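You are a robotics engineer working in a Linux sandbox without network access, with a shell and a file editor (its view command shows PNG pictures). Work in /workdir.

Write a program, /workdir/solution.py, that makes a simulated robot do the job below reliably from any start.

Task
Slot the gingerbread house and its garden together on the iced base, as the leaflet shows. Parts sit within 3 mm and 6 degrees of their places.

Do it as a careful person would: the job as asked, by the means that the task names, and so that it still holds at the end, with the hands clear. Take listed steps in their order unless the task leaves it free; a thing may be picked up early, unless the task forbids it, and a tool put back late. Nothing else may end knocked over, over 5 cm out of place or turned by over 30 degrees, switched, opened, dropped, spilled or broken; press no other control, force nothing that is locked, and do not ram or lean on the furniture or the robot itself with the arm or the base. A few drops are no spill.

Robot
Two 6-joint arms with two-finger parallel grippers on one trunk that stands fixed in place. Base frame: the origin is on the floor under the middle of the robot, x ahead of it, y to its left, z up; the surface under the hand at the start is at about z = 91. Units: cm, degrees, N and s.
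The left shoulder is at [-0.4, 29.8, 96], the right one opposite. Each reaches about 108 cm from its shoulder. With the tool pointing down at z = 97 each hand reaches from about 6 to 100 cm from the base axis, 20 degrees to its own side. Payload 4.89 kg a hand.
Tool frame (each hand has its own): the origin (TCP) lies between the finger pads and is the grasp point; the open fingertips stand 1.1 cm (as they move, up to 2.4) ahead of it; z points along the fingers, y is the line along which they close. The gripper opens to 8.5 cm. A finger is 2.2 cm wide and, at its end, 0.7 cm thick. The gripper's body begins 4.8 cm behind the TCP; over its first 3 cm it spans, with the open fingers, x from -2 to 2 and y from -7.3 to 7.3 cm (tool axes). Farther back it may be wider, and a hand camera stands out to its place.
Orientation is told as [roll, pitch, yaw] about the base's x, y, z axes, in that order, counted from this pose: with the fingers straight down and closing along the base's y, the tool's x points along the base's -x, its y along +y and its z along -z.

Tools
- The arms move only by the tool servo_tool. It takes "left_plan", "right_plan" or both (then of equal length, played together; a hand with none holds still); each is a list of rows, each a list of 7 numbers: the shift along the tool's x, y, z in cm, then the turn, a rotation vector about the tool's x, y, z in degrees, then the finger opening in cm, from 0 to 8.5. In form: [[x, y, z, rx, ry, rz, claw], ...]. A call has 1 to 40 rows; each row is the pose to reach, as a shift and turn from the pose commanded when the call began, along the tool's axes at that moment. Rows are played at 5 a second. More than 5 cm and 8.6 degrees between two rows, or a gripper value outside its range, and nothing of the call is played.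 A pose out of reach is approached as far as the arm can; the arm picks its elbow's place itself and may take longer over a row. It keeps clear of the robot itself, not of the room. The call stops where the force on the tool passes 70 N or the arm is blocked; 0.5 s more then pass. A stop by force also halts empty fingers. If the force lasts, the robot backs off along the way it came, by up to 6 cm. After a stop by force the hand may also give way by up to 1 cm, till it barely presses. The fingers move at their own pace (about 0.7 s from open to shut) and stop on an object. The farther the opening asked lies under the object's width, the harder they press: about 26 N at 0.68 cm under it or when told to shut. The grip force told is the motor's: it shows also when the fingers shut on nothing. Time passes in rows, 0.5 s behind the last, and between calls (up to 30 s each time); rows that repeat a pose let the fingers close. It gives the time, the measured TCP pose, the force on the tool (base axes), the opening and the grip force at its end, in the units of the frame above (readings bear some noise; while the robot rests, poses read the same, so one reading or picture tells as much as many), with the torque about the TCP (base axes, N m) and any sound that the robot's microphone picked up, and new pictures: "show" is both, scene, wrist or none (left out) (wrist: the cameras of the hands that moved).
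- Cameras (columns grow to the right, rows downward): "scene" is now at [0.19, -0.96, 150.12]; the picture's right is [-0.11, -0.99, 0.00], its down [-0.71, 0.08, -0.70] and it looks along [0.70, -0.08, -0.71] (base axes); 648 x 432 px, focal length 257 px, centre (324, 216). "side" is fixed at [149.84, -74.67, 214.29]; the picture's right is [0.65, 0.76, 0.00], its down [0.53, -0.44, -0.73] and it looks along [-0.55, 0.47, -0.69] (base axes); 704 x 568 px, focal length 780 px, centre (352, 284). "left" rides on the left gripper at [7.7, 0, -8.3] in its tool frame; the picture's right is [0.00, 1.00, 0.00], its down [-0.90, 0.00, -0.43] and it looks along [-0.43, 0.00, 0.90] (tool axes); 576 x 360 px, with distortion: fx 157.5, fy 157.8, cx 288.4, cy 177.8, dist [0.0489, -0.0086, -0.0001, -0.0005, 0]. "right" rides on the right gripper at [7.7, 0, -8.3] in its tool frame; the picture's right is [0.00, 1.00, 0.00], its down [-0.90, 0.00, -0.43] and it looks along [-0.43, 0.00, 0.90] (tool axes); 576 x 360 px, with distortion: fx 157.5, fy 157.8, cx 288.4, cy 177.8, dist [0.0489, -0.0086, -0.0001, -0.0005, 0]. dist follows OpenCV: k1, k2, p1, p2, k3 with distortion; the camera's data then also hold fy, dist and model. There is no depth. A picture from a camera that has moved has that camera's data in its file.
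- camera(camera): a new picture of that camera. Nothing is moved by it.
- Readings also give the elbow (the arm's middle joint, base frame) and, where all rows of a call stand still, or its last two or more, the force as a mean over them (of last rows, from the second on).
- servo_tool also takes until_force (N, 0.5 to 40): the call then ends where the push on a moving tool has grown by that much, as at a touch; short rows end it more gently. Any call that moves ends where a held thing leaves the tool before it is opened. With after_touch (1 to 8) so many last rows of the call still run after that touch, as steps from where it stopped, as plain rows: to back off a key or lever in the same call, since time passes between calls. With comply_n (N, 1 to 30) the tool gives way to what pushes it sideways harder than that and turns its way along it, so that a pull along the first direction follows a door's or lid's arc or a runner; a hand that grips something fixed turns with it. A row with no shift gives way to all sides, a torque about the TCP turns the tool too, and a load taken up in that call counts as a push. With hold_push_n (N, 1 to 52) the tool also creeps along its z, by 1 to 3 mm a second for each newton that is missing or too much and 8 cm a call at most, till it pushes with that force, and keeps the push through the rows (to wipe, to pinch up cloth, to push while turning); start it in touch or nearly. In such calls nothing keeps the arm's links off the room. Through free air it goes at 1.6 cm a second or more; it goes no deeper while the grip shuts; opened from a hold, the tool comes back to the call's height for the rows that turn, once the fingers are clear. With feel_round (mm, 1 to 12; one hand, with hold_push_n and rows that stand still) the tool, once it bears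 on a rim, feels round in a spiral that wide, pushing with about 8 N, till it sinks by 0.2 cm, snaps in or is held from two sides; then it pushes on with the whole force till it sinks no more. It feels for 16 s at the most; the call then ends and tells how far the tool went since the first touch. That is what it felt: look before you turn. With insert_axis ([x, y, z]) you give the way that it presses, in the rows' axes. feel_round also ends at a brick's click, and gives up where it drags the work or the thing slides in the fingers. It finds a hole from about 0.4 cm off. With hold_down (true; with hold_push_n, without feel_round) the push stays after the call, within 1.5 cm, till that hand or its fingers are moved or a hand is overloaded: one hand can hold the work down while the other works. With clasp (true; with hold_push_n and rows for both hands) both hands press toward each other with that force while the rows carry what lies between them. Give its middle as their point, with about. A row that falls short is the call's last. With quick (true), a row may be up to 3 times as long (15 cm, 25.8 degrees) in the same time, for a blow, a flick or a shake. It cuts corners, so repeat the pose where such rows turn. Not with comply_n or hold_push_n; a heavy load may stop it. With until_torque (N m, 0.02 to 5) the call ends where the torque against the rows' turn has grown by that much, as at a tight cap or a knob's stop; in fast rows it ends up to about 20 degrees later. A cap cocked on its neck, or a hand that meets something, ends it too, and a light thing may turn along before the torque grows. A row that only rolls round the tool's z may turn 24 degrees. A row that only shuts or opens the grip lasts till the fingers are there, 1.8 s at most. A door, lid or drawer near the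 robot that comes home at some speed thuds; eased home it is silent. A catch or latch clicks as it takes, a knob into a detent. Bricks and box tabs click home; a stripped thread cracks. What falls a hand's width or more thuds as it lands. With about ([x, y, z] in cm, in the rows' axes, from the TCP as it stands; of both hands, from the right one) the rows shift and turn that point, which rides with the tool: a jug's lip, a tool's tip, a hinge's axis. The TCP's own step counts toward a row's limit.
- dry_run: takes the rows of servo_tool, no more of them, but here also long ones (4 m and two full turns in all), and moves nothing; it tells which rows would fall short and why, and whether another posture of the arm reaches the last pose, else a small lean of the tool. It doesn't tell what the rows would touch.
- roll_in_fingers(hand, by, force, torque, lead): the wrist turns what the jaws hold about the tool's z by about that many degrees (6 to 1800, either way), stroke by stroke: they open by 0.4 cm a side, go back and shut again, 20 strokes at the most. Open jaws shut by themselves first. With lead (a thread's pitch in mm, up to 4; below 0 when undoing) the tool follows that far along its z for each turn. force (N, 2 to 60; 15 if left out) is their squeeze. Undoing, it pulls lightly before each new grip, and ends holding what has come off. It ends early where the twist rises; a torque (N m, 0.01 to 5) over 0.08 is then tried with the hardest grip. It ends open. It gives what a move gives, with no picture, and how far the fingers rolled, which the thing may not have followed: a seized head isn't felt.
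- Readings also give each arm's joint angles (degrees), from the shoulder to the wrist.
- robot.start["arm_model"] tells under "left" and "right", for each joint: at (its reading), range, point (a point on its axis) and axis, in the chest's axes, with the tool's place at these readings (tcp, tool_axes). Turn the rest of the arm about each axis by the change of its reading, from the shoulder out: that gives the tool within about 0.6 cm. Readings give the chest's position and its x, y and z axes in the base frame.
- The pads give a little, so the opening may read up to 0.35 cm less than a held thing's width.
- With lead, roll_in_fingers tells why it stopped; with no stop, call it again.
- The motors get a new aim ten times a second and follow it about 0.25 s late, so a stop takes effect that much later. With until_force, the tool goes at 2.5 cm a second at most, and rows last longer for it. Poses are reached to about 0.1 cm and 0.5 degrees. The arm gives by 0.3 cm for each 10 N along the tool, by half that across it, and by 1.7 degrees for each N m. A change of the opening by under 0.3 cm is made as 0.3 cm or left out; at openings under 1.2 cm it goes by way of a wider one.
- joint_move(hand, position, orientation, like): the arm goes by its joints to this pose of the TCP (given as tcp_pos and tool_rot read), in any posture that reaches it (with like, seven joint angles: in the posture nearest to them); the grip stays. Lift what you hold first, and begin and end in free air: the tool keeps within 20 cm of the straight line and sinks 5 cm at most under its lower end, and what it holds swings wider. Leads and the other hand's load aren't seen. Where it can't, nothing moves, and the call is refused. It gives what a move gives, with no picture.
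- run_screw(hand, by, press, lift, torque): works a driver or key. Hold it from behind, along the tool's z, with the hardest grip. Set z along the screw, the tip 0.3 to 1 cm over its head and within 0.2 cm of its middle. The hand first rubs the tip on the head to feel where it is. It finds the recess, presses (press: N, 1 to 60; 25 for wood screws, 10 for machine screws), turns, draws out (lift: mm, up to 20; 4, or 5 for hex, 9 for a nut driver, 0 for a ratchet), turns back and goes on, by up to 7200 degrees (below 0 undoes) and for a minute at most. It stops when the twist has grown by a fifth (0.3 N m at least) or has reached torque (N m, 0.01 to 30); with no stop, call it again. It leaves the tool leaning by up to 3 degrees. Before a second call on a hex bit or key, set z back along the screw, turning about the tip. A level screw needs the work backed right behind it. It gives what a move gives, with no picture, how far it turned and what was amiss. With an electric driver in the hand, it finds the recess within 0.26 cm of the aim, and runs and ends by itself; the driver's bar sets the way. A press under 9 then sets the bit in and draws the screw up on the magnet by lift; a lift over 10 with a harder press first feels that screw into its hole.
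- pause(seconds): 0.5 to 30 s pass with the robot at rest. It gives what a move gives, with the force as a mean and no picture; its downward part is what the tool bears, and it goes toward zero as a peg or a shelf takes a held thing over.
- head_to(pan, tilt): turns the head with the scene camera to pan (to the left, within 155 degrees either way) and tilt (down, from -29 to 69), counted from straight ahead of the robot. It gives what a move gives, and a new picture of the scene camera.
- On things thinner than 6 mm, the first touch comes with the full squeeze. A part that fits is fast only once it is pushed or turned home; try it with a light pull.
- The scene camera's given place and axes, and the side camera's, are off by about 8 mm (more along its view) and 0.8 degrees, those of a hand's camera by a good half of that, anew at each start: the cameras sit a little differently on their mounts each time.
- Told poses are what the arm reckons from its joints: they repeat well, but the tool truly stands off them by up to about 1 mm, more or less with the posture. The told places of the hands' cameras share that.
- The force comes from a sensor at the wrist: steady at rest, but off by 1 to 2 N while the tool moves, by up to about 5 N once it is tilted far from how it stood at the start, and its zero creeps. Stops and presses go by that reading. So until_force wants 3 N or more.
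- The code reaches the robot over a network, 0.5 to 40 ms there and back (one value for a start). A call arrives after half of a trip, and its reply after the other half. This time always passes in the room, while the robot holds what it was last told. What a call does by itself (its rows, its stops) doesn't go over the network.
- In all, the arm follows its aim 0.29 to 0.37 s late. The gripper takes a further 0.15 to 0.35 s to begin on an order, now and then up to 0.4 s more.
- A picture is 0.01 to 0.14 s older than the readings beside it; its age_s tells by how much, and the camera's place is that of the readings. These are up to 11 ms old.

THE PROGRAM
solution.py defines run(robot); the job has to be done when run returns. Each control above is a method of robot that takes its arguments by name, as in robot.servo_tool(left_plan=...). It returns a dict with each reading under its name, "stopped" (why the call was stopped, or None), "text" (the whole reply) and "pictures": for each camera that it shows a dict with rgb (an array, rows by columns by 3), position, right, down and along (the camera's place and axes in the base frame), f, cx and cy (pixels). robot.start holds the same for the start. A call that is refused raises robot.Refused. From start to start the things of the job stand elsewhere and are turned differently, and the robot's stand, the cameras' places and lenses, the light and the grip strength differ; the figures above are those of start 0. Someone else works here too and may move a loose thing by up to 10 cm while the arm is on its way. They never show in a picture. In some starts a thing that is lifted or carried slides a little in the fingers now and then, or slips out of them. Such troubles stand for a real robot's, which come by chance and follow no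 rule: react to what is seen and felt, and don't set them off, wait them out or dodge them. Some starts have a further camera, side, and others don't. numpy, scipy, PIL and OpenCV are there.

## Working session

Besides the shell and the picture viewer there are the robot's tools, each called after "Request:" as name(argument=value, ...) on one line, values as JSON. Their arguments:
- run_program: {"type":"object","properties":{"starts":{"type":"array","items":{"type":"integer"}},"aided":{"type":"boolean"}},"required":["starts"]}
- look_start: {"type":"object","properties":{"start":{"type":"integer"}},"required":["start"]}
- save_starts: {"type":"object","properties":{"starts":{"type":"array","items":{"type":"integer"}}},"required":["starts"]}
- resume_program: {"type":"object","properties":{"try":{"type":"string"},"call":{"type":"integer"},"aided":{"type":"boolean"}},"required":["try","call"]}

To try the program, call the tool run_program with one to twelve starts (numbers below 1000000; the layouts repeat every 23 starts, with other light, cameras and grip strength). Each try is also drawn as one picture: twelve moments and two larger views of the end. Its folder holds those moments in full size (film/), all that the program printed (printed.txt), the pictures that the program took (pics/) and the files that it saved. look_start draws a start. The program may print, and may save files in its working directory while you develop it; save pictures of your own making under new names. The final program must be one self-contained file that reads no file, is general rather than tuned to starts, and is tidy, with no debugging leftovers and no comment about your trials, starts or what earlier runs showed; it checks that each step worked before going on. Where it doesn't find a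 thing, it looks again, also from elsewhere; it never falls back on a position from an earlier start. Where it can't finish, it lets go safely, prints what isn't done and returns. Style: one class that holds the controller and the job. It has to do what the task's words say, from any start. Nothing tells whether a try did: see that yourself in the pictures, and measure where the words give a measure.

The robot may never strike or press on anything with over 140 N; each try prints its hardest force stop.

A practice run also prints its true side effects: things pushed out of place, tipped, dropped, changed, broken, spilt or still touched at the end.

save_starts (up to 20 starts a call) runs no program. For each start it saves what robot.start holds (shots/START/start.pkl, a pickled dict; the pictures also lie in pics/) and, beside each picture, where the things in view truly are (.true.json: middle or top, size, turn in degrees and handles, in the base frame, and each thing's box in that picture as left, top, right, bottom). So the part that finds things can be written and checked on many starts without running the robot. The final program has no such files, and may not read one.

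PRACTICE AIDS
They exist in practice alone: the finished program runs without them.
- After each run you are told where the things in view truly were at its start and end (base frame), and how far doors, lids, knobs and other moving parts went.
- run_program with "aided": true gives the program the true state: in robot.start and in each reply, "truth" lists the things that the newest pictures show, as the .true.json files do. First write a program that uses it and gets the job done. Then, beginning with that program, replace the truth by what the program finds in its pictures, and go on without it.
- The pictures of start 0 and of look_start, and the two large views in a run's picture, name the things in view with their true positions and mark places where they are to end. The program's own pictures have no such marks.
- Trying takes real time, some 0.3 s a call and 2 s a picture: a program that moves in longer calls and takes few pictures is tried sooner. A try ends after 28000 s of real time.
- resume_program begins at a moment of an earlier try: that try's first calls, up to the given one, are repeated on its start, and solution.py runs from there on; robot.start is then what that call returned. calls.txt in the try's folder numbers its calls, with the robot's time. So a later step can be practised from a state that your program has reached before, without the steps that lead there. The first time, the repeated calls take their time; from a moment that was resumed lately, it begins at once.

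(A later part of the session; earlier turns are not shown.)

```bash
cd /workdir; sed -n 331,640p src/b_job.py
```

```text
        for hand in hands or (*SIDES, *SIDES):
            rest = arm_at(hand, AT_REST)[0]
            if norm(self.tools[hand][:3, 3] - rest[:3, 3]) > 1:
                self.travel(hand, rest)

    def make_way_for(self, hand):
        self.park(other(hand))
        if norm(self.joints[other(hand)] - AT_REST) > 5:
            self.park()

    # ------------------------------------------------------------ taking pictures

    @staticmethod
    def told_pose(picture):
        return from_axes(picture["position"], picture["along"], picture["down"])

    def view_from(self, camera, picture):
        image = picture["rgb"].astype(np.float32)
        return SimpleNamespace(camera=camera + " camera", lens=picture, image=image,
                               rows=180 if camera in SIDES else len(image),
                               tools=dict(self.tools), gaps=dict(self.gaps))

    def snap(self, hand):
        reply = self.play(hand, np.zeros((2, 6)), show="wrist")
        return self.view_from(hand, reply["pictures"][hand])

    def overview(self, pan=0, tilt=42):
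        self.park()
        reply = self.robot.head_to(pan=pan, tilt=tilt)
        self.read(reply)
        self.put("scene camera", self.told_pose(reply["pictures"]["scene"]))
        return self.view_from("scene", reply["pictures"]["scene"])

    def look(self, hand, point, offsets, roll=None, clear_to=4, postures=()):
        """A list of one view of the point from about one of the offsets; empty if there is no way.

        The line of sight has to be free up to `clear_to` from the point. The hand also keeps
        clear of the postures that the other arm is going to take.
        """
        wish = np.r_[self.joints[hand][:5], self.joints[hand][5] if roll is None else roll]
        mount = pose(-self.local[hand + " camera"][:3, 3])
        choices = []
        for offset in np.array(offsets, float):
            ways = np.array([unit(offset), *[way for way in SKY if angle(way, offset) < 55]])
            free = self.cast(point + norm(offset) * ways, -ways, without=hand)[0] > norm(offset) - clear_to
            for way, farther, turn in product(ways[free], (1, 1.3, 1.7), range(0, 360, 45)):
                tool = (from_axes(point + way * norm(offset) * farther, -way, (0.1, 1, 0))
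                        @ pose(turn=(0, 0, turn)) @ mount)
                joints = joints_for(hand, tool)
                if joints is not None:
                    choices.append((angle(way, offset) / 14 + 5 * farther + strain(joints) / 2
                                    + norm(joints - wish) / 90, joints, tool))
        tries = 0
        for _, joints, tool in cheapest_first(choices)[:300]:
            if tries < 8 and all(self.clearance(hand, joints, self.openings[hand], 3, other_joints=at) >= 3
                                 for at in (None, *postures)):
                if self.travel(hand, tool):
                    return [self.snap(hand)]
                tries += 1
        return []

    def look_round(self, point, azimuths, distance=20, elevation=50):
        """Views of the point from several sides, taken by the nearer hand."""
        hand = "left" if point[1] > 0 else "right"
        self.make_way_for(hand)
        return [view for azimuth in azimuths for view in
                self.look(hand, point, [slanted(azimuth, elevation, distance)], clear_to=7)]

    # ------------------------------------------------------------ measuring by edges

    def cast(self, origins, rays, view=None, without=None):
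        """How far rays run in the model, without one thing, and the colours that they meet."""
        runs, colours = np.full(len(rays), np.inf), np.full(len(rays), COLOUR_NUMBER["room"])
        for name in (name for name in [*self.local, *SIDES] if name != without):
            into = inv(self.pose_of(name, view))
            starts, turned = np.broadcast_to(carry(into, origins), rays.shape), rays @ into[:3, :3].T
            for p in self.pieces_of(name, view):
                which, run = hits(p, starts, turned)
                nearer = run < runs[which]
                runs[which[nearer]], colours[which[nearer]] = run[nearer], p.colour
        return runs, colours

    def edges(self, name, view, reach):
        """Pairs the thing's edges, where the model says that they show, with the picture's."""
        reach = max(reach, 4) if "lollipop" in name else reach  # a glossy ball's rim is blurred
        pieces = [p for p in self.pieces_of(name, view) if p.colour not in UNMEASURED]
        points = np.vstack([p.points for p in pieces])
        camera = self.pose_of(view.camera, view)
        to_camera = inv(camera) @ self.pose_of(name, view)
        seen = carry(to_camera, points)
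        rays = unit(seen)
        across = unit(np.cross(rays, np.vstack([p.directions for p in pieces]) @ to_camera[:3, :3].T))
        pixels = project(view.lens, seen)
        keep = np.flatnonzero((rays[:, 2] > 0.42) & np.all(pixels > reach + 3, axis=1)
                              & np.all(pixels < np.array(view.image.shape[1::-1]) - reach - 4, axis=1))

        def either_side(width):
            turned = np.vstack([unit(rays[keep] + sign * width * across[keep]) for sign in (-1, 1)])
            runs, colours = self.cast(camera[:3, 3], turned @ camera[:3, :3].T, view)
            return runs.reshape(2, -1).min(0), colours.reshape(2, -1).T

        runs, colours = either_side(1e-4)
        shows = ((np.abs(runs - norm(seen[keep], axis=1)) < 0.15) & (colours[:, 0] != colours[:, 1])
                 & np.all(colours != COLOUR_NUMBER["unknown"], axis=1))
        keep, colours = keep[shows], colours[shows]
        single = np.unique((pixels[keep] / 1.5).round(), axis=0, return_index=True)[1]
        keep, colours = keep[single], colours[single]
        lone = np.all(either_side(1.6 / view.lens["f"])[1] == colours, axis=1)
        keep, colours = keep[lone], colours[lone]
        if not len(keep):
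            return None
        along = project(view.lens, seen[keep] + 0.01 * np.cross(across[keep], rays[keep])) - pixels[keep]
        normals = unit(along[:, ::-1] * (1, -1))
        aside = project(view.lens, seen[keep] + 0.01 * across[keep]) - pixels[keep]
        normals *= np.sign((normals * aside).sum(1))[:, None]
        offsets, found = find_edges(view.image, pixels[keep], normals, colours, reach)
        outward = np.where(colours[:, 0] == pieces[0].colour, 1, -1) * ("lollipop" in name)
        return SimpleNamespace(name=name, view=view, points=points[keep][found], count=len(keep),
                               normals=normals[found], outward=outward[found],
                               pixels=(pixels[keep] + offsets[:, None] * normals)[found])

    def edge_errors(self, edges):
        """How far the edges lie off, in pixels. A ball may look a little larger or smaller."""
        view = edges.view
        to_camera = inv(self.pose_of(view.camera, view)) @ self.pose_of(edges.name, view)
        errors = ((project(view.lens, carry(to_camera, edges.points)) - edges.pixels)
                  * edges.normals).sum(1)
        swelling = np.clip(errors, -1.5, 1.5) @ edges.outward / (len(errors) + 4)
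        return errors - swelling * edges.outward

    def pair_edges(self, names, views, reach):
        return [edges for name in names for view in views if (edges := self.edges(name, view, reach))]

    def match(self, names, views):
        """The share of the things' edges that show where the model has them."""
        pairs = self.pair_edges(names, views, 2)
        return (sum((np.abs(self.edge_errors(edges)) < 0.8).sum() for edges in pairs)
                / max(sum(edges.count for edges in pairs), 15))

    def fit(self, spreads, views, reach=4, seen=None):
        """Adjusts the poses of things, each by about its spread, till their edges match the views.

        What rides with a hand is adjusted along the tool's axes, all else along its own.
        """
        before = {name: self.local[name] for name in spreads}
        numbers = np.zeros(6 * len(spreads))

        def errors(trial):
            for name, six in zip(spreads, trial.reshape(-1, 6)):
                in_hand = self.parent[name] in SIDES
                self.local[name] = step(six) @ before[name] if in_hand else before[name] @ step(six)
            return np.concatenate([self.edge_errors(edges) for edges in pairs])

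        for width in [r for r in (12, 7, 4) if r <= reach] + [2.5, 2]:
            pairs = self.pair_edges(seen or spreads, views, width)
            if pairs:
                numbers = solve(errors, np.concatenate(list(spreads.values())), numbers)
                errors(numbers)

    # ------------------------------------------------------------ finding by colours

    def note_tint(self, view):
        """Takes a camera's colour cast from the base, which is white."""
        to_camera = inv(self.pose_of(view.camera, view)) @ self.pose_of("base")
        points = np.array(list(product(range(-12, 13, 2), range(-8, 9, 2), [0])))
        white = np.median(sample(view.image, project(view.lens, carry(to_camera, points))[None])[0], axis=0)
        self.tints[view.camera] = (white + 1) / (white.mean() + 1)

    def probes(self, name, members):
        """Points in and round a thing (its own frame) that should show a colour, or should not."""
        inside, outside = {}, {}
        flat = Y if name in PLACES and is_plate(name) else UP
        for member in members:
            at = inv(self.pose_of(name)) @ self.pose_of(member)
            for p in self.pieces_of(member):
                colour, spokes = list(COLOURS)[p.colour], p.points - p.centre
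                if colour not in ("wood", "shade", "stick", "paper", "unknown"):
                    inside.setdefault(colour, []).append(carry(at, p.centre + 0.7 * spokes))
                    if member == name and colour != "white" and name != "leaflet":
                        around = p.points + 0.8 * unit(spokes * (1 - flat))
                        outside.setdefault(colour, []).extend(
                            point for point in around[:, None]
                            if len(self.pieces_of(name)) < 3
                            or distance_to(self.pieces_of(name), point, np.zeros(1), 1) > 0.3)
        probes = []
        for groups, weight in ((inside, 1), (outside, -0.7)):
            for colour, points in groups.items():
                points = np.vstack(points)
                points = points[np.random.default_rng(0).permutation(len(points))[:60]]
                probes.append((colour, points, weight / len(points) / len(inside)))
        return probes

    def unexplained(self, view, members):
        """A mask of the pixels that show neither the hand nor a part other than these."""
        mask = np.zeros(view.image.shape[:2], np.float32)
        mask[:view.rows] = 1
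        for name in {*PLACES, "leaflet"}.intersection(self.local).difference(members):
            to_camera = inv(self.pose_of(view.camera, view)) @ self.pose_of(name, view)
            for p in self.pieces_of(name):
                seen = carry(to_camera, p.corners)
                if unit(seen)[:, 2].min() > 0.3:
                    outline = cv2.convexHull(project(view.lens, seen).round().astype(np.int32))
                    cv2.fillConvexPoly(mask, outline, 0)
        return cv2.erode(mask, np.ones((3, 3)))

    def sights(self, views, members):
        return [(view, colour_maps(view.image / self.tints.get(view.camera, 1)),
                 self.unexplained(view, members)) for view in views]

    def scan(self, name, views, around, extent, heights, yaws, attitude=SAME):
        """Tries a thing all over an area and leaves it where its colours fit best; gives that fit."""
        cell = 0.4
        self.put(name, SAME)
        members = self.riders(name) + ([] if name == "board" else [name])
        probes = [(colour, carry(attitude, points), weight)
                  for colour, points, weight in self.probes(name, members)]
        border = int(max(norm(points[:, :2], axis=1).max() for _, points, _ in probes) / cell) + 2
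        counts = (np.broadcast_to(extent, 2) / cell).astype(int)
        grid = np.stack(np.meshgrid(*[centre + cell * np.arange(-n - border, n + border + 1)
                                      for centre, n in zip(around[:2], counts)], indexing="ij"), -1)
        rows, columns = 2 * counts + 1
        places = grid[border:-border, border:-border].reshape(-1, 2)
        sights = self.sights(views, members)

        @lru_cache(maxsize=None)
        def layer(colour, z):
            total, weight = np.zeros(grid.shape[:2], np.float32), 0.15 * np.sqrt(len(views))
            for view, maps, mask in sights:
                seen = carry(inv(self.pose_of(view.camera, view)),
                             np.dstack([grid, np.full(grid.shape[:2], z)]))
                pixels = project(view.lens, seen)
                shows = (unit(seen)[..., 2] > 0.42) * sample(mask, pixels)
                total, weight = total + shows * sample(maps[colour], pixels), weight + shows
            return total / (weight + 1e-6)

        best = (-np.inf,)
        for height, yaw in product(heights, yaws):
            score = np.zeros((rows, columns), np.float32)
            for colour, points, weight in probes:
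                for x, y, z in carry(pose((0, 0, height), (0, 0, yaw)), points):
                    i, j = border + round(x / cell), border + round(y / cell)
                    score += weight * layer(colour, round(z * 2) / 2)[i:i + rows, j:j + columns]
            if score.max() > best[0]:
                best = score.max(), pose((*places[score.argmax()], height), (0, 0, yaw))
        self.put(name, best[1] @ attitude)
        return best[0]

    def tumble(self, name, views):
        """Tries a part in all attitudes about where it is, and leaves it in the one that fits best."""
        chance, centre = np.random.default_rng(0), np.mean(bounds_of(self.pieces_of(name)), axis=0)
        probes, sights = self.probes(name, [name]), self.sights(views, [name])

        def scores(turns, middles):
            total = np.zeros(len(turns))
            for (colour, points, weight), (view, maps, mask) in product(probes, sights):
                points = middles[:, None] + (points - centre) @ turns.transpose(0, 2, 1)
                seen = carry(inv(self.pose_of(view.camera, view)), points)
                shown = np.where(mask > 0, maps[colour], 0.3).astype(np.float32)
                total += weight * sample(shown, project(view.lens, seen)).sum(1)
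            return total

        turns = Rotation.random(1500, random_state=0).as_matrix()
        middles = self.middle_of(name) + chance.normal(size=(1500, 3)) + (0, 0, 1)
        for round_, scale in enumerate(np.geomspace(1.5, 0.1, 16)):
            keep = np.argsort(-scores(turns, middles))[:max(400 >> round_, 40)]
            turns, middles = turns[keep], middles[keep]
            count = 1600 // len(keep)
            moves = chance.normal(size=(len(keep), count, 6)) * scale * (np.arange(count) > 0)[:, None]
            turns = (Rotation.from_rotvec(0.15 * moves[..., 3:].reshape(-1, 3)).as_matrix()
                     @ np.repeat(turns, count, 0))
            middles = (middles[:, None] + moves[..., :3]).reshape(-1, 3)
            best = scores(turns, middles).reshape(-1, count).argmax(1) + count * np.arange(len(keep))
            turns, middles = turns[best], middles[best]
        found = [(-self.match([name], views), self.pose_of(name))]
        for k in np.argsort(-scores(turns, middles))[:8]:
            self.put(name, from_axes(middles[k], turns[k][:, 2], turns[k][:, 1]) @ pose(-centre))
            self.fit({name: spread(0.7, 6)}, views, 7)
            found.append((-self.match([name], views), self.pose_of(name)))
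        self.put(name, cheapest_first(found)[0][1])

    def stick_scores(self, name, view, ways):
        """How well the view shows a lollipop's stick, were it to point along each of the ways."""
        camera = self.pose_of(view.camera, view)
        to_camera = inv(camera) @ self.pose_of(name, view)
        seen = carry(to_camera, -ways[:, None] * np.linspace(1.5, STICK - 0.2, 15)[:, None])
        aside = unit(np.cross(seen, to_camera[:3, 3]))
        pixels = project(view.lens, seen[..., None, :] + ACROSS_STICK[:, None] * aside[..., None, :])
        profiles = np.log(sample(view.image, pixels.reshape(len(ways), -1, 2)) / self.tints[view.camera] + 6)
        likeness = stick_likeness(profiles.reshape(len(ways), 5, 3, -1, 3).mean(2))
        middles = seen[:, 1::3].reshape(-1, 3)
        runs, colours = self.cast(camera[:3, 3], unit(middles) @ camera[:3, :3].T, view, name)
        shows = ((runs > norm(middles, axis=1) - 0.2) & (colours != COLOUR_NUMBER["hole"])
                 & (norm(np.cross(unit(middles), to_camera[:3, 3]), axis=1) > 1.4))
        return (likeness * shows.reshape(-1, 5)).mean(1)

    def find_stick(self, name, views, doubt):
        """Turns a lollipop about its ball, by about so much, to where the views show its stick.

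        Gives how well they show it: 1 for each view that shows all of it plainly.
        """
        ways = np.vstack([UP, directions_all_round(5000)])
        ways = ways[ways[:, 2] >= np.cos(np.radians(min(4 * doubt, 180)))]
        nudges = np.array(list(product(range(-5, 6), range(-5, 6), [0])))
        for spacing in (0.012, 0.003, 0):
            scores = sum(self.stick_scores(name, view, ways) for view in views)
            best = np.argmax(scores - 0.1 * np.log1p((np.degrees(np.arccos(ways[:, 2])) / doubt) ** 2))
            turn = turn_onto(UP, ways[best])
            ways = unit(carry(turn, UP + spacing * nudges))
        self.local[name] = self.local[name] @ turn
        return scores[best]
```

```bash
cd /workdir; sed -n 1,340p src/b2_job.py
```

```text
    # ------------------------------------------------------------ finding the things

    def survey(self):
        """Finds everything on the table and measures how the hands' cameras are mounted."""
        view = self.overview()
        self.put("board", SAME)
        for name, place in RACKED.items():
            self.put(name, pose(place), "board")
        self.scan("board", [view], (72, 34), (22, 28), [BOARD_TOP], np.arange(-115, -64, 1.5))
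        self.scan("base", [view], (56, 5), (24, 32), [BASE_TOP], np.arange(0, 360, 3))
        self.scan("leaflet", [self.overview(tilt=30)], (90, 34), (16, 30), [TABLE_TOP], [-90])
        if not (self.calibrate("left") and self.calibrate("right") and self.locate_board()):
            return False
        self.note_tint(self.overview())
        for name in LOOSE:
            self.locate(name)
        return True

    def calibrate(self, hand):
        """Measures the camera's place on the hand from views of the base all round."""
        camera = hand + " camera"
        spreads = {"base": spread(1, 3), camera: spread(0.5, 0.5)}
        told = self.local[camera]
        self.make_way_for(hand)
        for _ in range(3):
            self.local[camera] = told
            views = self.look(hand, self.middle_of("base"), [(0, 0, 27)], 0)
            if not self.recognise_base(views):
                self.scan("base", [self.overview()], TABLE_MIDDLE, TABLE_REACH, [BASE_TOP],
                          np.arange(0, 360, 3))
                continue
            for azimuth, roll in ((180, 90), (90, 140), (0, 20), (-90, -70), (0, -140)):
                elevation = 90 if roll == -140 else 63
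                views += self.look(hand, self.middle_of("base"), [slanted(azimuth, elevation, 24)], roll)
            self.fit(spreads, views, 12, ["base"])
            self.fit(spreads, views, 2, ["base", hand])
            if len(views) > 3 and min(self.match(["base"], [view]) for view in views) > 0.5:
                self.note_tint(views[0])
                return True
        return False

    def landmarks(self):
        """The base, and the parts that sit on it with little play."""
        return ["base", *filter(is_plate, self.riders("base"))]

    def recognise_base(self, views):
        """Measures the base in views of the spot where it was; tells whether they show it."""
        before = self.local["base"]
        for reach, loose in ((4, spread(0.2, 0.4)), (12, spread(1, 3)), (7, spread(2, 4))):
            self.local["base"] = before
            if reach == 7:
                self.scan("base", views, before[:2, 3], 13, [BASE_TOP], yaw_of(before) + np.arange(-44, 45, 2))
            self.fit({"base": loose}, views, reach, self.landmarks())
            if self.match(["base"], views) > 0.55 or self.match(self.landmarks(), views) > 0.55:
                return True
        self.local["base"] = before
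        return False

    def locate_board(self):
        """Measures where the board stands by the parts in its racks."""
        for turn in (0, 40, -40):
            before = self.pose_of("board")
            views = [view for rack in ((0, -2, 5), (55, -2, 4))
                     for view in self.look_round(carry(before, rack), (turn + 150, turn + 260), 27, 60)]
            self.scan("board", views, before[:2, 3], 12, [BOARD_TOP], yaw_of(before) + np.arange(-9, 9, 0.7))
            self.fit({"board": spread((1, 1, 0.02), (0.05, 0.05, 1))}, views, 7, self.riders("board"))
            if self.match(self.riders("board"), views) > 0.35:
                return True
        return False

    def search(self, name, thorough):
        """Looks for a part all over the table and notes the likeliest place."""
        views = [self.overview()]
        for y, x in product((38, 8, -10, -38), (45, 78)) if thorough else ():
            views += self.look_round((x, y, BOARD_TOP), [180], 32, 80)
        self.scan_for(name, views, TABLE_MIDDLE, TABLE_REACH, 10)

    def scan_for(self, name, views, around, extent, yaw_step):
        """Scans for a part that lies on the table, the board, a rack or the base."""
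        if "lollipop" in name:
            return self.scan(name, views, around, extent, np.arange(92, 98, 0.5), [0])
        heights, yaws = (91.5, 92, 92.5, 95), np.arange(0, 180, yaw_step)
        if not is_plate(name):
            return self.scan(name, views, around, extent, heights, yaws)
        lying = pose(turn=(90, 0, 0)) @ pose(-np.mean(bounds_of(SHAPES[kind_of(name)]), axis=0))
        return self.scan(name, views, around, extent, heights, 2 * yaws, lying)

    def measure_seated(self, name, views):
        """Measures a part that was left in its place. A plate may lean in its slot either way."""
        left_at = self.local[name]
        seat = min((PLACES[name] @ seat for _, seat in self.seats(name)),
                   key=lambda seat: norm(seat - left_at))
        leans = (0, -2, 2, -4, 4, -6, 6, -8, 8) if is_support(name) else (0,)
        choices = [seat @ pose((0, 0, -0.6), (lean, 0, 0)) @ pose((0, 0, 0.6)) for lean in leans]

        def share(choice):
            self.local[name] = choice
            return self.match([name], views)

        if share(max([left_at, *choices], key=share)) > 0.5 and is_plate(name):
            self.fit({name: IN_SLOT}, views, 2)
        elif "lollipop" in name:
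            self.fit({name: spread(0.4, 0.01)}, views, 7)
            ball, tip = self.local[name][:3, 3], carry(seat, (0, 0, -STICK))
            self.local[name] = pose(ball) @ turn_onto(UP, ball - tip)
        else:
            self.fit({name: spread(0.3, 3)}, views, 4)

    def recognise(self, name, views):
        """Measures a part in views of the spot where it was; tells whether they show it."""
        if self.parent[name] == "base":
            if not self.recognise_base(views):
                return False
            self.measure_seated(name, views)
        elif self.parent[name] == "board":
            self.fit({name: spread((0.1, 0.05, 0.05), 0.3)}, views, 2)
        else:
            if self.scan_for(name, views, self.middle_of(name), 13, 3) < (0.1 if is_plate(name) else 0.25):
                return False
            self.fit({name: spread(0.7, 0.01 if "lollipop" in name else 6)}, views, 7)
            if "lollipop" in name:
                self.find_stick(name, views, 180)
            elif "candy" not in name and self.match([name], views) < (0.9 if is_plate(name) else 0.5):
                self.tumble(name, views)
        return self.match([name], views) > 0.35

    def locate(self, name):
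        """Measures a part from close by, and searches the table if it isn't where it was."""
        for attempt in range(5):
            if name not in self.local:
                self.search(name, thorough=attempt > 0)
            middle, first = self.middle_of(name), yaw_of(self.pose_of(name)) - 90 + 50 * attempt
            if self.recognise(name, self.look_round(middle, first + np.array([0, 120, 240]))):
                if norm(self.middle_of(name) - middle) < 4:
                    return True
            elif self.parent[name] is None or attempt > 1:
                self.forget(name)
            elif self.parent[name] == "board":
                self.locate_board()
        return False

    def is_placed(self, name):
        """Whether a part sits home in its place.

        A lollipop leans as its hole lets it, and so does a plate as long as the parts that are to
        hold it upright are still to come.
        """
        now, place = inv(self.pose_of("base")) @ self.pose_of(name), PLACES[name]
        point, limit = carry(inv(self.pose_of(name)), self.middle_of(name)), 6
        if "lollipop" in name:
            point, limit = (0, 0, -STICK), 9
        elif any(name in SUPPORTS[part] and self.parent.get(part) != "base" for part in SUPPORTS):
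            point, limit = (0, 0, 0), 10
        if "lollipop" in name or "candy" in name:
            axis = 2 if "lollipop" in name else 0
            turn = min(angle(now[:3, axis], sign * place[:3, axis]) for sign in (1, -1))
        else:
            turn = min(norm(numbers_of(inv(now) @ place @ twin)[3:]) for twin in (SAME, HALF_TURN))
        slides = "roof" in name or "candy" in name
        return norm(carry(now, point) - carry(place, point)) < (0.27 if slides else 0.33) and turn < limit

    # ------------------------------------------------------------ choosing a hold

    def holds(self, name):
        """Ways to hold a part: a cost, and the tool's pose in the part's frame."""
        how = HANDLING[kind_of(name)]
        if "lollipop" in name or "roof" in name:
            frame = SAME if "roof" in name else inv(self.pose_of(name)) @ pose(self.pose_of(name)[:3, 3])
            spots = [(0, frame @ pose((0, 0, how.pinch), (0, 0, turn))) for turn in range(0, 360, 12)]
            leans = range(-60, 61, 15)
        else:
            rolls = (0, 20, -20) if "candy" in name else (0,)
            asides = (0, 0.6, -0.6, 1.2, -1.2) if "fence" in name or "wall" in name else (0,)
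            spots = [(abs(aside) + abs(roll) / 10 + 4 * rise,
                      pose(turn=(roll, 0, 0)) @ pose((aside, 0, how.pinch + rise), (0, 0, turn)))
                     for roll, aside, rise, turn in product(rolls, asides, (0, 0.15), (0, 180))]
            leans = range(-40, 41, 10)
        for (cost, spot), lean in product(spots, leans):
            sine = np.sin(np.radians(lean))
            hold = (spot @ pose(turn=(0, lean, 0)) @ FINGERS_DOWN
                    @ pose((0.6 * sine, 0, 0.95 - 0.35 * abs(sine) - finger_tip(how.width))))
            stick = carry(inv(hold), -UP * np.linspace(1.2, STICK, 16)[:, None])
            if "lollipop" not in name or distance_to(gripper(2.3), stick, np.full(16, 0.27), 1) > 0.05:
                yield cost + abs(lean) / 15, hold

    def seats(self, name):
        """The poses that a part may take in its place, which all look alike, each with a cost."""
        if "lollipop" in name:
            return [(0, pose(turn=(0, 0, turn))) for turn in range(0, 360, 15)]
        rolls = (0, 20, -20) if "candy" in name else (0,)
        return [(turn / 400, pose(turn=(0, 0, turn)) @ pose(turn=(roll, 0, 0)))
                for turn, roll in product((0, 180), rolls)]

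    def makeshift_holds(self, name):
        """Ways to hold a part that serve only to hand it over, each with its width and opening."""
        for (tips, pointing, closing, width, opening), x, y, flip in product(
                MAKESHIFTS[kind_of(name)], (1, -1), (1, -1), (1, -1)):
            mirror = np.array([x, y, 1])
            at_tips = from_axes(mirror * tips, mirror * pointing, flip * mirror * closing)
            yield at_tips @ pose((0, 0, -finger_tip(width))), width, opening

    def aim_for(self, name):
        """A part's place; a little uphill of it for one that has time to creep along the ridge."""
        creeps = kind_of(name) in ON_RIDGE and not self.finishing
        return pose(creeps * np.clip(2.4 * self.pose_of("base")[2, 1], -0.17, 0.17) * Y) @ PLACES[name]

    def drift(self, name):
        """How far a part that sits well on the house is off along the ridge, if that matters."""
        x, y, z = (inv(self.pose_of("base")) @ self.pose_of(name) - self.aim_for(name))[:3, 3]
        return y if kind_of(name) in ON_RIDGE and np.hypot(x, z) < 0.25 and 0.19 < abs(y) < 1.5 else 0

    def over_place(self, name, seat, height, aside=(0, 0)):
        """The pose of a part that is so high over its place."""
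        return self.pose_of("base") @ self.aim_for(name) @ pose((*aside, height)) @ seat

    @staticmethod
    def pick_poses(place, hold):
        """The tool's poses for a part at this place: on it, drawn back from it, and lifting it."""
        grasp = place @ hold
        return [grasp, grasp @ pose((0, 0, -APPROACH)), pose(LIFT * UP) @ grasp]

    def place_poses(self, name, hold, seat):
        tool = self.over_place(name, seat, 0) @ hold
        return [tool, tool @ pose((0, 0, -APPROACH)),
                self.over_place(name, seat, HANDLING[kind_of(name)].entry + HOVER) @ hold]

    @staticmethod
    def effort(hand, tools):
        """A cost for working at these tool poses; endless where one is out of reach."""
        cost = angle(tools[0][:3, 2], -UP) ** 2 / 1500 + norm(tools[0][:3, 3] - shoulder_of(hand)) / 30
        worst = 0
        for tool in tools:
            if np.isfinite(worst):
                worst = max(worst, strain(joints_for(hand, tool)))
        return cost + worst

    def has_room(self, grasp, name, tools):
        """Whether the open hand is clear of everything but the part at these poses and between."""
        between = [tools[0] @ step(share * numbers_of(inv(tools[0]) @ tool))
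                   for tool in tools[1:] for share in (0.3, 0.6, 1)]
        for tool in [tools[0], *between]:
            joints = joints_for(grasp.hand, tool)
            if joints is None or self.clearance(grasp.hand, joints, grasp.opening, 0.1, [name]) < 0.1:
                return False
        return True

    def seats_for(self, hand, name, hold):
        """The seats that the hand reaches with this hold, each with its cost, the best first."""
        camera = (hold @ self.local[hand + " camera"])[:3, 3]
        choices = []
        for cost, seat in self.seats(name):
            behind_roof = ramp(carry(seat, camera)[1], 2, 5) if "lollipop" in name else 0
            cost += self.effort(hand, self.place_poses(name, hold, seat)) + 2 * behind_roof
            if np.isfinite(cost):
                choices.append((cost, seat))
        return cheapest_first(choices)

    def grasps(self, name, hands, tried):
        """The grasps with which the part can be taken, each with its cost, the best first."""
        how, choices = HANDLING[kind_of(name)], []
        holds = [(cost, (hold, how.width, how.opening, False)) for cost, hold in self.holds(name)]
        if self.parent[name] is None:
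            holds += [(20, (*hold, True)) for hold in self.makeshift_holds(name)]
        for hand, (cost, hold) in product(hands, holds):
            grasp = Grasp(hand, *hold)
            tools = self.pick_poses(self.pose_of(name), grasp.hold)
            cost += self.effort(hand, tools) + 1.5 * tried.count(hand)
            if np.isfinite(cost) and self.has_room(grasp, name, tools[:1]):
                choices.append((cost, grasp))
        return cheapest_first(choices)

    def choose(self, name, hands, tried=()):
        """Grasps to take the part with: first those that also bring it to its place."""
        grasps = self.grasps(name, hands, tried)
        direct = [(cost + more, grasp, seat) for cost, grasp in grasps if not grasp.makeshift
                  for more, seat in self.seats_for(grasp.hand, name, grasp.hold)]
        direct = (grasp for _, grasp, seat in cheapest_first(direct)
                  if self.has_room(grasp, name, self.place_poses(name, grasp.hold, seat)))
        others = [grasp for _, grasp in grasps if self.parent[name] is None]
        for grasp in chain(islice(direct, 40), others):
            if self.has_room(grasp, name, self.pick_poses(self.pose_of(name), grasp.hold)):
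                yield grasp

    def bare_spots(self, hand, radius):
        """The middles of level patches of the table or the board with nothing on them."""
        disc = np.array([slanted(turn, 0, r) for turn in range(0, 360, 20) for r in (radius / 2, radius)])
        for x, y in product(range(TABLE_FRONT + radius, 78, 3), range(-45, 60, 3)):
            floor = 112 - self.cast(disc + (x, y, 112), np.tile(-UP, (len(disc), 1)), without=hand)[0]
            if np.ptp(floor) < 0.1 and floor[0] < BOARD_TOP + 0.3:
                yield np.array([x, y, floor[0]])

    def handy_places(self, hand, name):
        """Poses on bare spots where the hand can lay a loose part, the handiest first."""
        tilt, radius = (80, 8) if "lollipop" in name else (0, 10)
        corners = carry(self.local[name], np.vstack([p.corners for p in self.pieces_of(name)]))
        attitudes = []
        for lean in range(-60, 61):
            tool = pose(turn=(0, lean, 0)) @ FINGERS_DOWN
            tool = pose(-carry(tool, corners)[:, 2].min() * UP) @ tool
            touches = carry(tool, gripper_points(3.6)[:, :3])[:, 2].min() < 0.1
            attitudes.append((abs(angle((tool @ self.local[name])[:3, 2], UP) - tilt) + 90 * touches, tool))
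        choices = []
        for spot, yaw in product(self.bare_spots(hand, radius), range(0, 360, 30)):
            tool = pose(spot, (0, 0, yaw)) @ cheapest_first(attitudes)[0][1]
            place = tool @ self.local[name]
            cost = (self.effort(hand, [tool]) + angle(place[:3, 2], shoulder_of(hand) - spot) / 60
                    + norm(spot - self.middle_of("base")) / 15)
            if np.isfinite(cost):
                choices.append((cost, place))
        return [place for _, place in cheapest_first(choices)]

    # ------------------------------------------------------------ picking and placing

    def grip(self, grasp):
        """Closes the fingers on a part, no harder than it takes; tells whether they hold it."""
        for squeeze in SQUEEZES:
            self.set_fingers(grasp.hand, grasp.opening)
            self.set_fingers(grasp.hand, max(grasp.width - squeeze, 0))
            if self.grips[grasp.hand] > LIGHT_GRIP:
                break
        return self.is_holding(grasp)

    def is_holding(self, grasp):
        return (self.grips[grasp.hand] > 1
                and abs(self.gaps[grasp.hand] - grasp.width) < 0.27 + 0.04 * grasp.width)

    def carry_to(self, grasp, goal):
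        return self.is_holding(grasp) and self.travel(grasp.hand, goal)

    def draw_back(self, grasp):
        self.set_fingers(grasp.hand, grasp.opening)
        self.shift(grasp.hand, -APPROACH * self.tools[grasp.hand][:3, 2])

    def let_go(self, grasp, name, parent=None):
        """Opens the fingers and draws them back. A part that has slipped out lies somewhere below."""
        if self.is_holding(grasp):
            self.put(name, self.pose_of(name), parent)
        else:
            self.put(name, pose((BASE_TOP - self.middle_of(name)[2]) * UP) @ self.pose_of(name))
```

```bash
cd /workdir; sed -n 341,666p src/b2_job.py; cat src/c_run.py
```

```text
        self.draw_back(grasp)

    def reach_for(self, name, grasps):
        """Makes a hand stand ready for the first of the grasps that it gets to, and gives that."""
        for grasp in islice(grasps, 20):
            self.set_fingers(grasp.hand, grasp.opening)
            if self.travel(grasp.hand, self.pick_poses(self.pose_of(name), grasp.hold)[1]):
                return grasp
        return None

    def take(self, grasp, name):
        """Grips the part with the hand that stands ready at it; tells whether it holds it."""
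        hand = grasp.hand
        view, before = self.snap(hand), self.local[name]
        self.fit({name: spread(0.05, 0.2)}, [view], 2)
        if self.match([name], [view]) < 0.25:
            self.local[name] = before
            return False
        ready = self.tools[hand]
        if not self.glide(hand, self.pose_of(name) @ grasp.hold, 0.15, TOUCH):
            self.glide(hand, ready)
            return False
        if not self.grip(grasp):
            self.draw_back(grasp)
            return False
        self.put(name, self.tools[hand] @ inv(grasp.hold), hand)
        return True

    def hand_over(self, grasp, name):
        """Holds a part out for the other hand to take in the usual way; gives the grasp that has it."""
        giver, taker = grasp.hand, other(grasp.hand)
        how, choices = HANDLING[kind_of(name)], []
        self.make_way_for(giver)
        usual = pose((0, 0, how.pinch)) @ FINGERS_DOWN
        for spot, yaw, lean, twist in product(list(self.bare_spots(giver, 7))[::5], range(0, 360, 30),
                                              (-45, -25, 25, 45), (0, 180)):
            taking = pose(spot + 17 * UP, (0, 0, yaw)) @ pose(turn=(lean, 0, 0)) @ FINGERS_DOWN
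            giving = taking @ inv(usual) @ pose(turn=(0, 0, twist)) @ inv(self.local[name])
            cost = sum(self.effort(hand, [tool, tool @ pose((0, 0, -APPROACH))])
                       for hand, tool in ((giver, giving), (taker, taking)))
            if np.isfinite(cost):
                choices.append((cost, giving, joints_for(taker, taking)))
        if any(self.clearance(giver, joints_for(giver, giving), grasp.opening, 0.1, other_joints=joints) >= 0.1
               and self.carry_to(grasp, giving) for _, giving, joints in cheapest_first(choices)[:300]):
            for turn in (0, 30, 60):
                self.set_fingers(taker, how.opening)
                views = [view for azimuth in (0, 120, 240) for view in self.look(
                    taker, self.middle_of(name), [slanted(azimuth + turn, 45, 22)], clear_to=6)]
                self.fit({name: spread(0.4, 0.01 if "lollipop" in name else 6)}, views + [self.snap(giver)], 12)
                taken = self.is_holding(grasp) and self.reach_for(name, self.choose(name, [taker]))
                if taken and self.take(taken, name):
                    self.draw_back(grasp)
                    return taken
        return grasp

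    def slide_home(self, grasp, name):
        """Moves a gripped part along the ridge without lifting it."""
        self.shift(grasp.hand, -self.drift(name) * self.pose_of("base")[:3, 1], 0.05)
        self.let_go(grasp, name, "base")

    def measure_stick(self, grasp, name):
        """Turns a held lollipop round over a bare spot, where the other hand makes out its stick."""
        hand, watcher = grasp.hand, other(grasp.hand)
        self.make_way_for(hand)
        tools = [pose(spot + 8 * UP, (0, 0, 90 * SIDES[hand])) @ FINGERS_DOWN
                 for spot in self.bare_spots(hand, 7)]
        choices = [(self.effort(hand, [tool]) + norm(tool[:3, 3] - shoulder_of(watcher)) / 20
                    + norm(tool[:3, 3] - self.tools[hand][:3, 3]) / 60, tool) for tool in tools]
        for _, tool in cheapest_first(choices)[:30]:
            postures = [np.r_[joints_for(hand, tool)[:5], roll] for roll in range(-150, 151, 60)]
            tools = [arm_at(hand, joints)[0] for joints in postures]
            if (all(self.clearance(hand, joints, grasp.opening, 2) >= 2 for joints in postures)
                    and self.carry_to(grasp, tools[0])):
                break
        else:
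            return False
        self.set_fingers(watcher, 2)
        if not self.look(watcher, tool[:3, 3] - UP, [slanted(turn, 35, 19) for turn in range(0, 360, 90)],
                         clear_to=3, postures=postures):
            return False
        views = [self.snap(watcher) for tool in tools if self.carry_to(grasp, tool)] + [self.snap(hand)]
        mount, before = self.local[watcher + " camera"], self.local[name]
        self.fit({name: spread(0.3, 0.01), watcher + " camera": spread(0.1, 0.1)}, views, 7, [name])
        found = self.find_stick(name, views, 30) > 1
        self.local[watcher + " camera"] = mount
        if not found:
            self.local[name] = before
        return found

    def measure_held(self, grasp, name, views, reach):
        """Measures the held part and its place in the same views; tells whether they show both.

        A plate's own camera sees it edge on. So that view tells how it lies across its slot, and
        the other hand's views tell how it has slid between the pads.
        """
        if not self.recognise_base(views):
            return False
        if "lollipop" in name:
            return self.match([name], views) > 0.35
        for support in SUPPORTS.get(name, ()):
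            self.measure_seated(support, views)
        watcher, seen = other(grasp.hand) + " camera", [name, *self.landmarks()]
        mount, before = self.local[watcher], self.local[name]
        loose = spread((0.3, 0.05, 0.3), 4)
        if is_plate(name):
            slid = numbers_of(before @ grasp.hold) * (1, 0, 1, 0, 1, 0)
            self.local[name] = step(slid) @ inv(grasp.hold)
            loose = spread((0.3, 0.001, 0.3), (0.01, 3, 0.01))
        if len(views) > 1 or not is_plate(name):
            self.fit({name: loose, "base": spread(0.1, 0.2), watcher: spread(0.08, 0.15),
                      **dict.fromkeys(SUPPORTS.get(name, ()), IN_SLOT / 2)}, views, reach, seen)
        found = self.match([name], views) > 0.35
        self.local[watcher] = mount
        if not found:
            self.local[name] = before
        elif is_plate(name):
            self.fit({name: spread((0.001, 0.02, 0.001), (0.2, 0.01, 0.2)), "base": spread(0.04, 0.1)},
                     views[-1:], 2, seen)
        return found

    def watch(self, grasp, name, goal, veer):
        """Has the other hand look at the held part; gives the hands that see it, if any do."""
        hand, watcher = grasp.hand, other(grasp.hand)
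        foot = carry(self.pose_of(name), (0, 0, HANDLING[kind_of(name)].foot))
        facing = yaw_of(self.over_place(name, SAME, 0)) + veer
        self.set_fingers(watcher, 2)
        for azimuths, elevation in (((55, 125), 30), ((30, 150), 45)):
            views = [view for azimuth in azimuths if "lollipop" not in name for view in self.look(
                watcher, foot, [slanted(facing + azimuth + turn, elevation, 21) for turn in (0, 180)],
                postures=[joints_for(hand, goal)])]
            if self.measure_held(grasp, name, views + [self.snap(hand)], 12):
                return [watcher, hand] if views else [hand]
        return []

    def way_in(self, name, seat, aside):
        """The poses that a part passes on its way in, from just over its place on.

        Where the plates under it lean, it catches one after the other and draws them upright.
        """
        top, catch = HANDLING[kind_of(name)].entry + 0.5, CATCH.get(kind_of(name))
        leans = [(0, 0)] * (catch is None)
        for support in SUPPORTS.get(name, ()):
            _, normal, _, origin = (inv(PLACES[name]) @ self.local[support])[:3].T
            crossing = (inv(PLACES[name]) @ PLACES[support])[0, 3]
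            leans.append((normal @ (origin - catch * UP) / normal[0] - crossing, crossing))
        leans.sort(key=lambda lean: -abs(lean[0]))
        (first, crossing), (last, _) = leans[0], leans[-1]
        if abs(first - last) > 0.15:
            dip = 4.5 * np.sign(crossing)
            stages = [(first, top, dip), (first, catch - 0.15, dip), (last, catch - 0.15, dip),
                      (last, catch - 0.6, 0), (0, catch - 0.7, 0)]
        elif abs(first) > 0.08:
            stages = [((first + last) / 2, top, 0), ((first + last) / 2, catch - 0.6, 0),
                      (0, catch - 0.7, 0)]
        else:
            stages = [(0, top, 0)]
        return [self.over_place(name, pose(turn=(0, dip, 0)) @ seat, height, aside + (along, 0))
                for along, height, dip in stages]

    def align(self, hand, name, wanted):
        """Brings the held part's lowest end to where it is wanted, as near as whole steps allow."""
        foot = (0, 0, HANDLING[kind_of(name)].foot)
        weights = np.array([1 if "lollipop" in name else 0.4, 1, 0.08])
        nudges = np.array(list(product(range(-2, 3), repeat=3))) * STEPS[:3]
        for _ in range(6):
            aim = inv(self.tools[hand]) @ wanted
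            turn = numbers_of(aim @ inv(self.local[name]))[3:]
            if norm(turn) < 0.6 and norm((carry(inv(aim) @ self.local[name], foot) - foot) * weights) < 0.02:
                return
            options = []
            for extra in product((0, 1, -1), (0, 1, -1), (0,)):
                whole = (np.round(turn / STEPS[3:]) + extra) * STEPS[3:]
                need = carry(aim, foot) - carry(pose(turn=whole) @ self.local[name], foot)
                shifts = np.round(need / STEPS[:3]) * STEPS[:3] + nudges
                misses = norm((need - shifts) @ aim[:3, :3] * weights, axis=1) + 0.01 * norm(shifts, axis=1)
                options.append((np.hypot(misses.min(), 0.025 * norm(whole - turn)) + 0.006 * whole.any(),
                                np.r_[shifts[misses.argmin()], whole]))
            move = min(options, key=lambda option: option[0])[1]
            if norm(move) < 0.01:
                return
            self.glide(hand, self.tools[hand] @ step(move))

    def lower(self, grasp, name, place, way):
        """Lowers the held part till it bears on something; gives how high it is over the place.

        It ends without a push, which would flick the part over as the fingers open.
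        """
        hand, hanging = grasp.hand, self.forces[grasp.hand]
        heights = [np.inf, (self.pose_of(name)[:3, 3] - place[:3, 3]) @ way]
        while heights[-1] > 0.1 and heights[-2] - heights[-1] > 0.1 and self.is_holding(grasp):
            self.shift(hand, -(heights[-1] + 0.15) * way, 0.07, TOUCH)
            heights.append((self.pose_of(name)[:3, 3] - place[:3, 3]) @ way)
        for _ in range(2):
            if (self.forces[hand] - hanging) @ way > 1.5:
                self.shift(hand, 0.1 * way)
        return heights[-1]

    def try_seat(self, grasp, name, seat, aside, cameras):
        """Measures the held part and lowers it once; gives how high it stopped, or None."""
        hand, top = grasp.hand, HANDLING[kind_of(name)].entry + 0.5
        self.glide(hand, self.over_place(name, seat, top, aside) @ inv(self.local[name]))
        views = [self.snap(camera) for camera in cameras]
        if not any(self.measure_held(grasp, name, views, reach) for reach in (4, 12)):
            return None
        start, *stages = self.way_in(name, seat, aside)
        self.align(hand, name, start)
        for stage in stages:
            if not self.glide(hand, stage @ inv(self.local[name]), 0.07, TOUCH):
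                break
        place = self.over_place(name, SAME, 0)
        height = self.lower(grasp, name, place, place[:3, 2])
        if height < SEATED:
            views = [self.snap(camera) for camera in cameras]
            if self.match([name], views) < 0.35:
                self.measure_held(grasp, name, views, 12)
                height = (inv(place) @ self.pose_of(name))[2, 3]
        if not self.is_holding(grasp):
            return None
        if height >= SEATED:
            self.shift(hand, (top - height) * place[:3, 2], 0.15)
        return height

    def free_seats(self, grasp, name):
        """The seats that the hand can bring its part to, each with the tool's poses for it."""
        hold = inv(self.local[name])
        for _, seat in self.seats_for(grasp.hand, name, hold):
            tools = self.place_poses(name, hold, seat)
            if self.has_room(grasp, name, tools):
                yield seat, tools

    def place(self, grasp, name):
        """Brings the held part into its place, and lets go only if it went in."""
        for asides, veer in zip(tries(name), (0, 15, -15)):
            self.make_way_for(grasp.hand)
            if "lollipop" in name and any(self.free_seats(grasp, name)):
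                self.measure_stick(grasp, name)
                self.make_way_for(grasp.hand)
            for seat, tools in self.free_seats(grasp, name):
                if self.carry_to(grasp, tools[2]):
                    break
            else:
                return
            cameras = self.watch(grasp, name, tools[0], veer)
            for aside in asides if cameras else ():
                height = self.try_seat(grasp, name, seat, aside, cameras)
                if height is None:
                    break
                if height < SEATED:
                    self.let_go(grasp, name, "base")
                    return

    def set_down(self, grasp, name, origin):
        """Puts the held part aside: in its rack, on a handy spot, or else where it came from."""
        hand, height = grasp.hand, LIFT
        places = []
        if self.is_holding(grasp) and not grasp.makeshift:
            self.make_way_for(hand)
            if name in RACKED:
                slots = [self.pose_of("board") @ pose(RACKED[name]) @ twin for twin in (SAME, HALF_TURN)]
                places = [(slot, "board") for slot in sorted(slots, key=lambda slot: norm(slot - origin))]
            else:
                places = [(place, None) for place in self.handy_places(hand, name)[:60]]
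        for place, parent in places + [(origin, None)]:
            tools = self.pick_poses(place, inv(self.local[name]))
            if self.has_room(grasp, name, tools) and self.carry_to(grasp, tools[2]):
                break
        for aside in np.vstack(TRIES) * (0.15, 0.07):
            if height < 0.5 or not self.is_holding(grasp):
                break
            self.shift(hand, (LIFT - height) * UP, 0.15)
            self.align(hand, name, pose(LIFT * UP) @ place @ pose((*aside, 0)))
            height = self.lower(grasp, name, place, UP)
        self.let_go(grasp, name, parent if height < 0.5 else None)

    def move(self, grasp, name):
        """Lifts a gripped part and brings it to its place, or else sets it down again."""
        origin = self.pose_of(name)
        self.shift(grasp.hand, LIFT * UP, 0.15)
        if grasp.makeshift:
            grasp = self.hand_over(grasp, name)
        if not grasp.makeshift:
            self.place(grasp, name)
        if self.parent[name] in SIDES:
            self.set_down(grasp, name, origin)

    def assemble(self, name):
        """Brings one part to its place; tells whether it was then seen there."""
        tried = []
        for attempt in range(ATTEMPTS + 1):
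            if not self.locate(name):
                return False
            if self.is_placed(name):
                self.put(name, self.pose_of(name), "base")
                if not self.drift(name) or attempt > ATTEMPTS / 2:
                    return True
            covered = self.finishing and kind_of(name) not in UNCOVERED
            if attempt == ATTEMPTS or covered and not self.drift(name):
                return False
            self.park()
            grasp = self.reach_for(name, self.choose(name, SIDES, tried))
            if grasp:
                if self.take(grasp, name):
                    (self.slide_home if covered or self.drift(name) else self.move)(grasp, name)
                tried.append(grasp.hand)

    def inspect(self):
        """Looks at the finished work, sets right what it can, and gives the parts that are off."""
        self.finishing = True
        for _ in range(3):
            facing = yaw_of(self.pose_of("base"))
            views = self.look_round(self.middle_of("base") + 5 * UP, facing + np.arange(20, 360, 72), 27, 45)
            doubtful = [name for name in PLACES if name not in self.local or not (
                self.recognise(name, views) and self.is_placed(name) and not self.drift(name))]
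            off = [name for name in doubtful if not self.assemble(name)]
            if off == doubtful:
                break
        return off

    def build(self):
        left = list(PLACES)
        if self.survey():
            while left and self.assemble(left[0]):
                left.pop(0)
            left = left or self.inspect()
        self.park()
        print("Not done: " + ", ".join(left) if left else "The house and its garden are complete.")


def run(robot):
    GingerbreadBuilder(robot).build()
```

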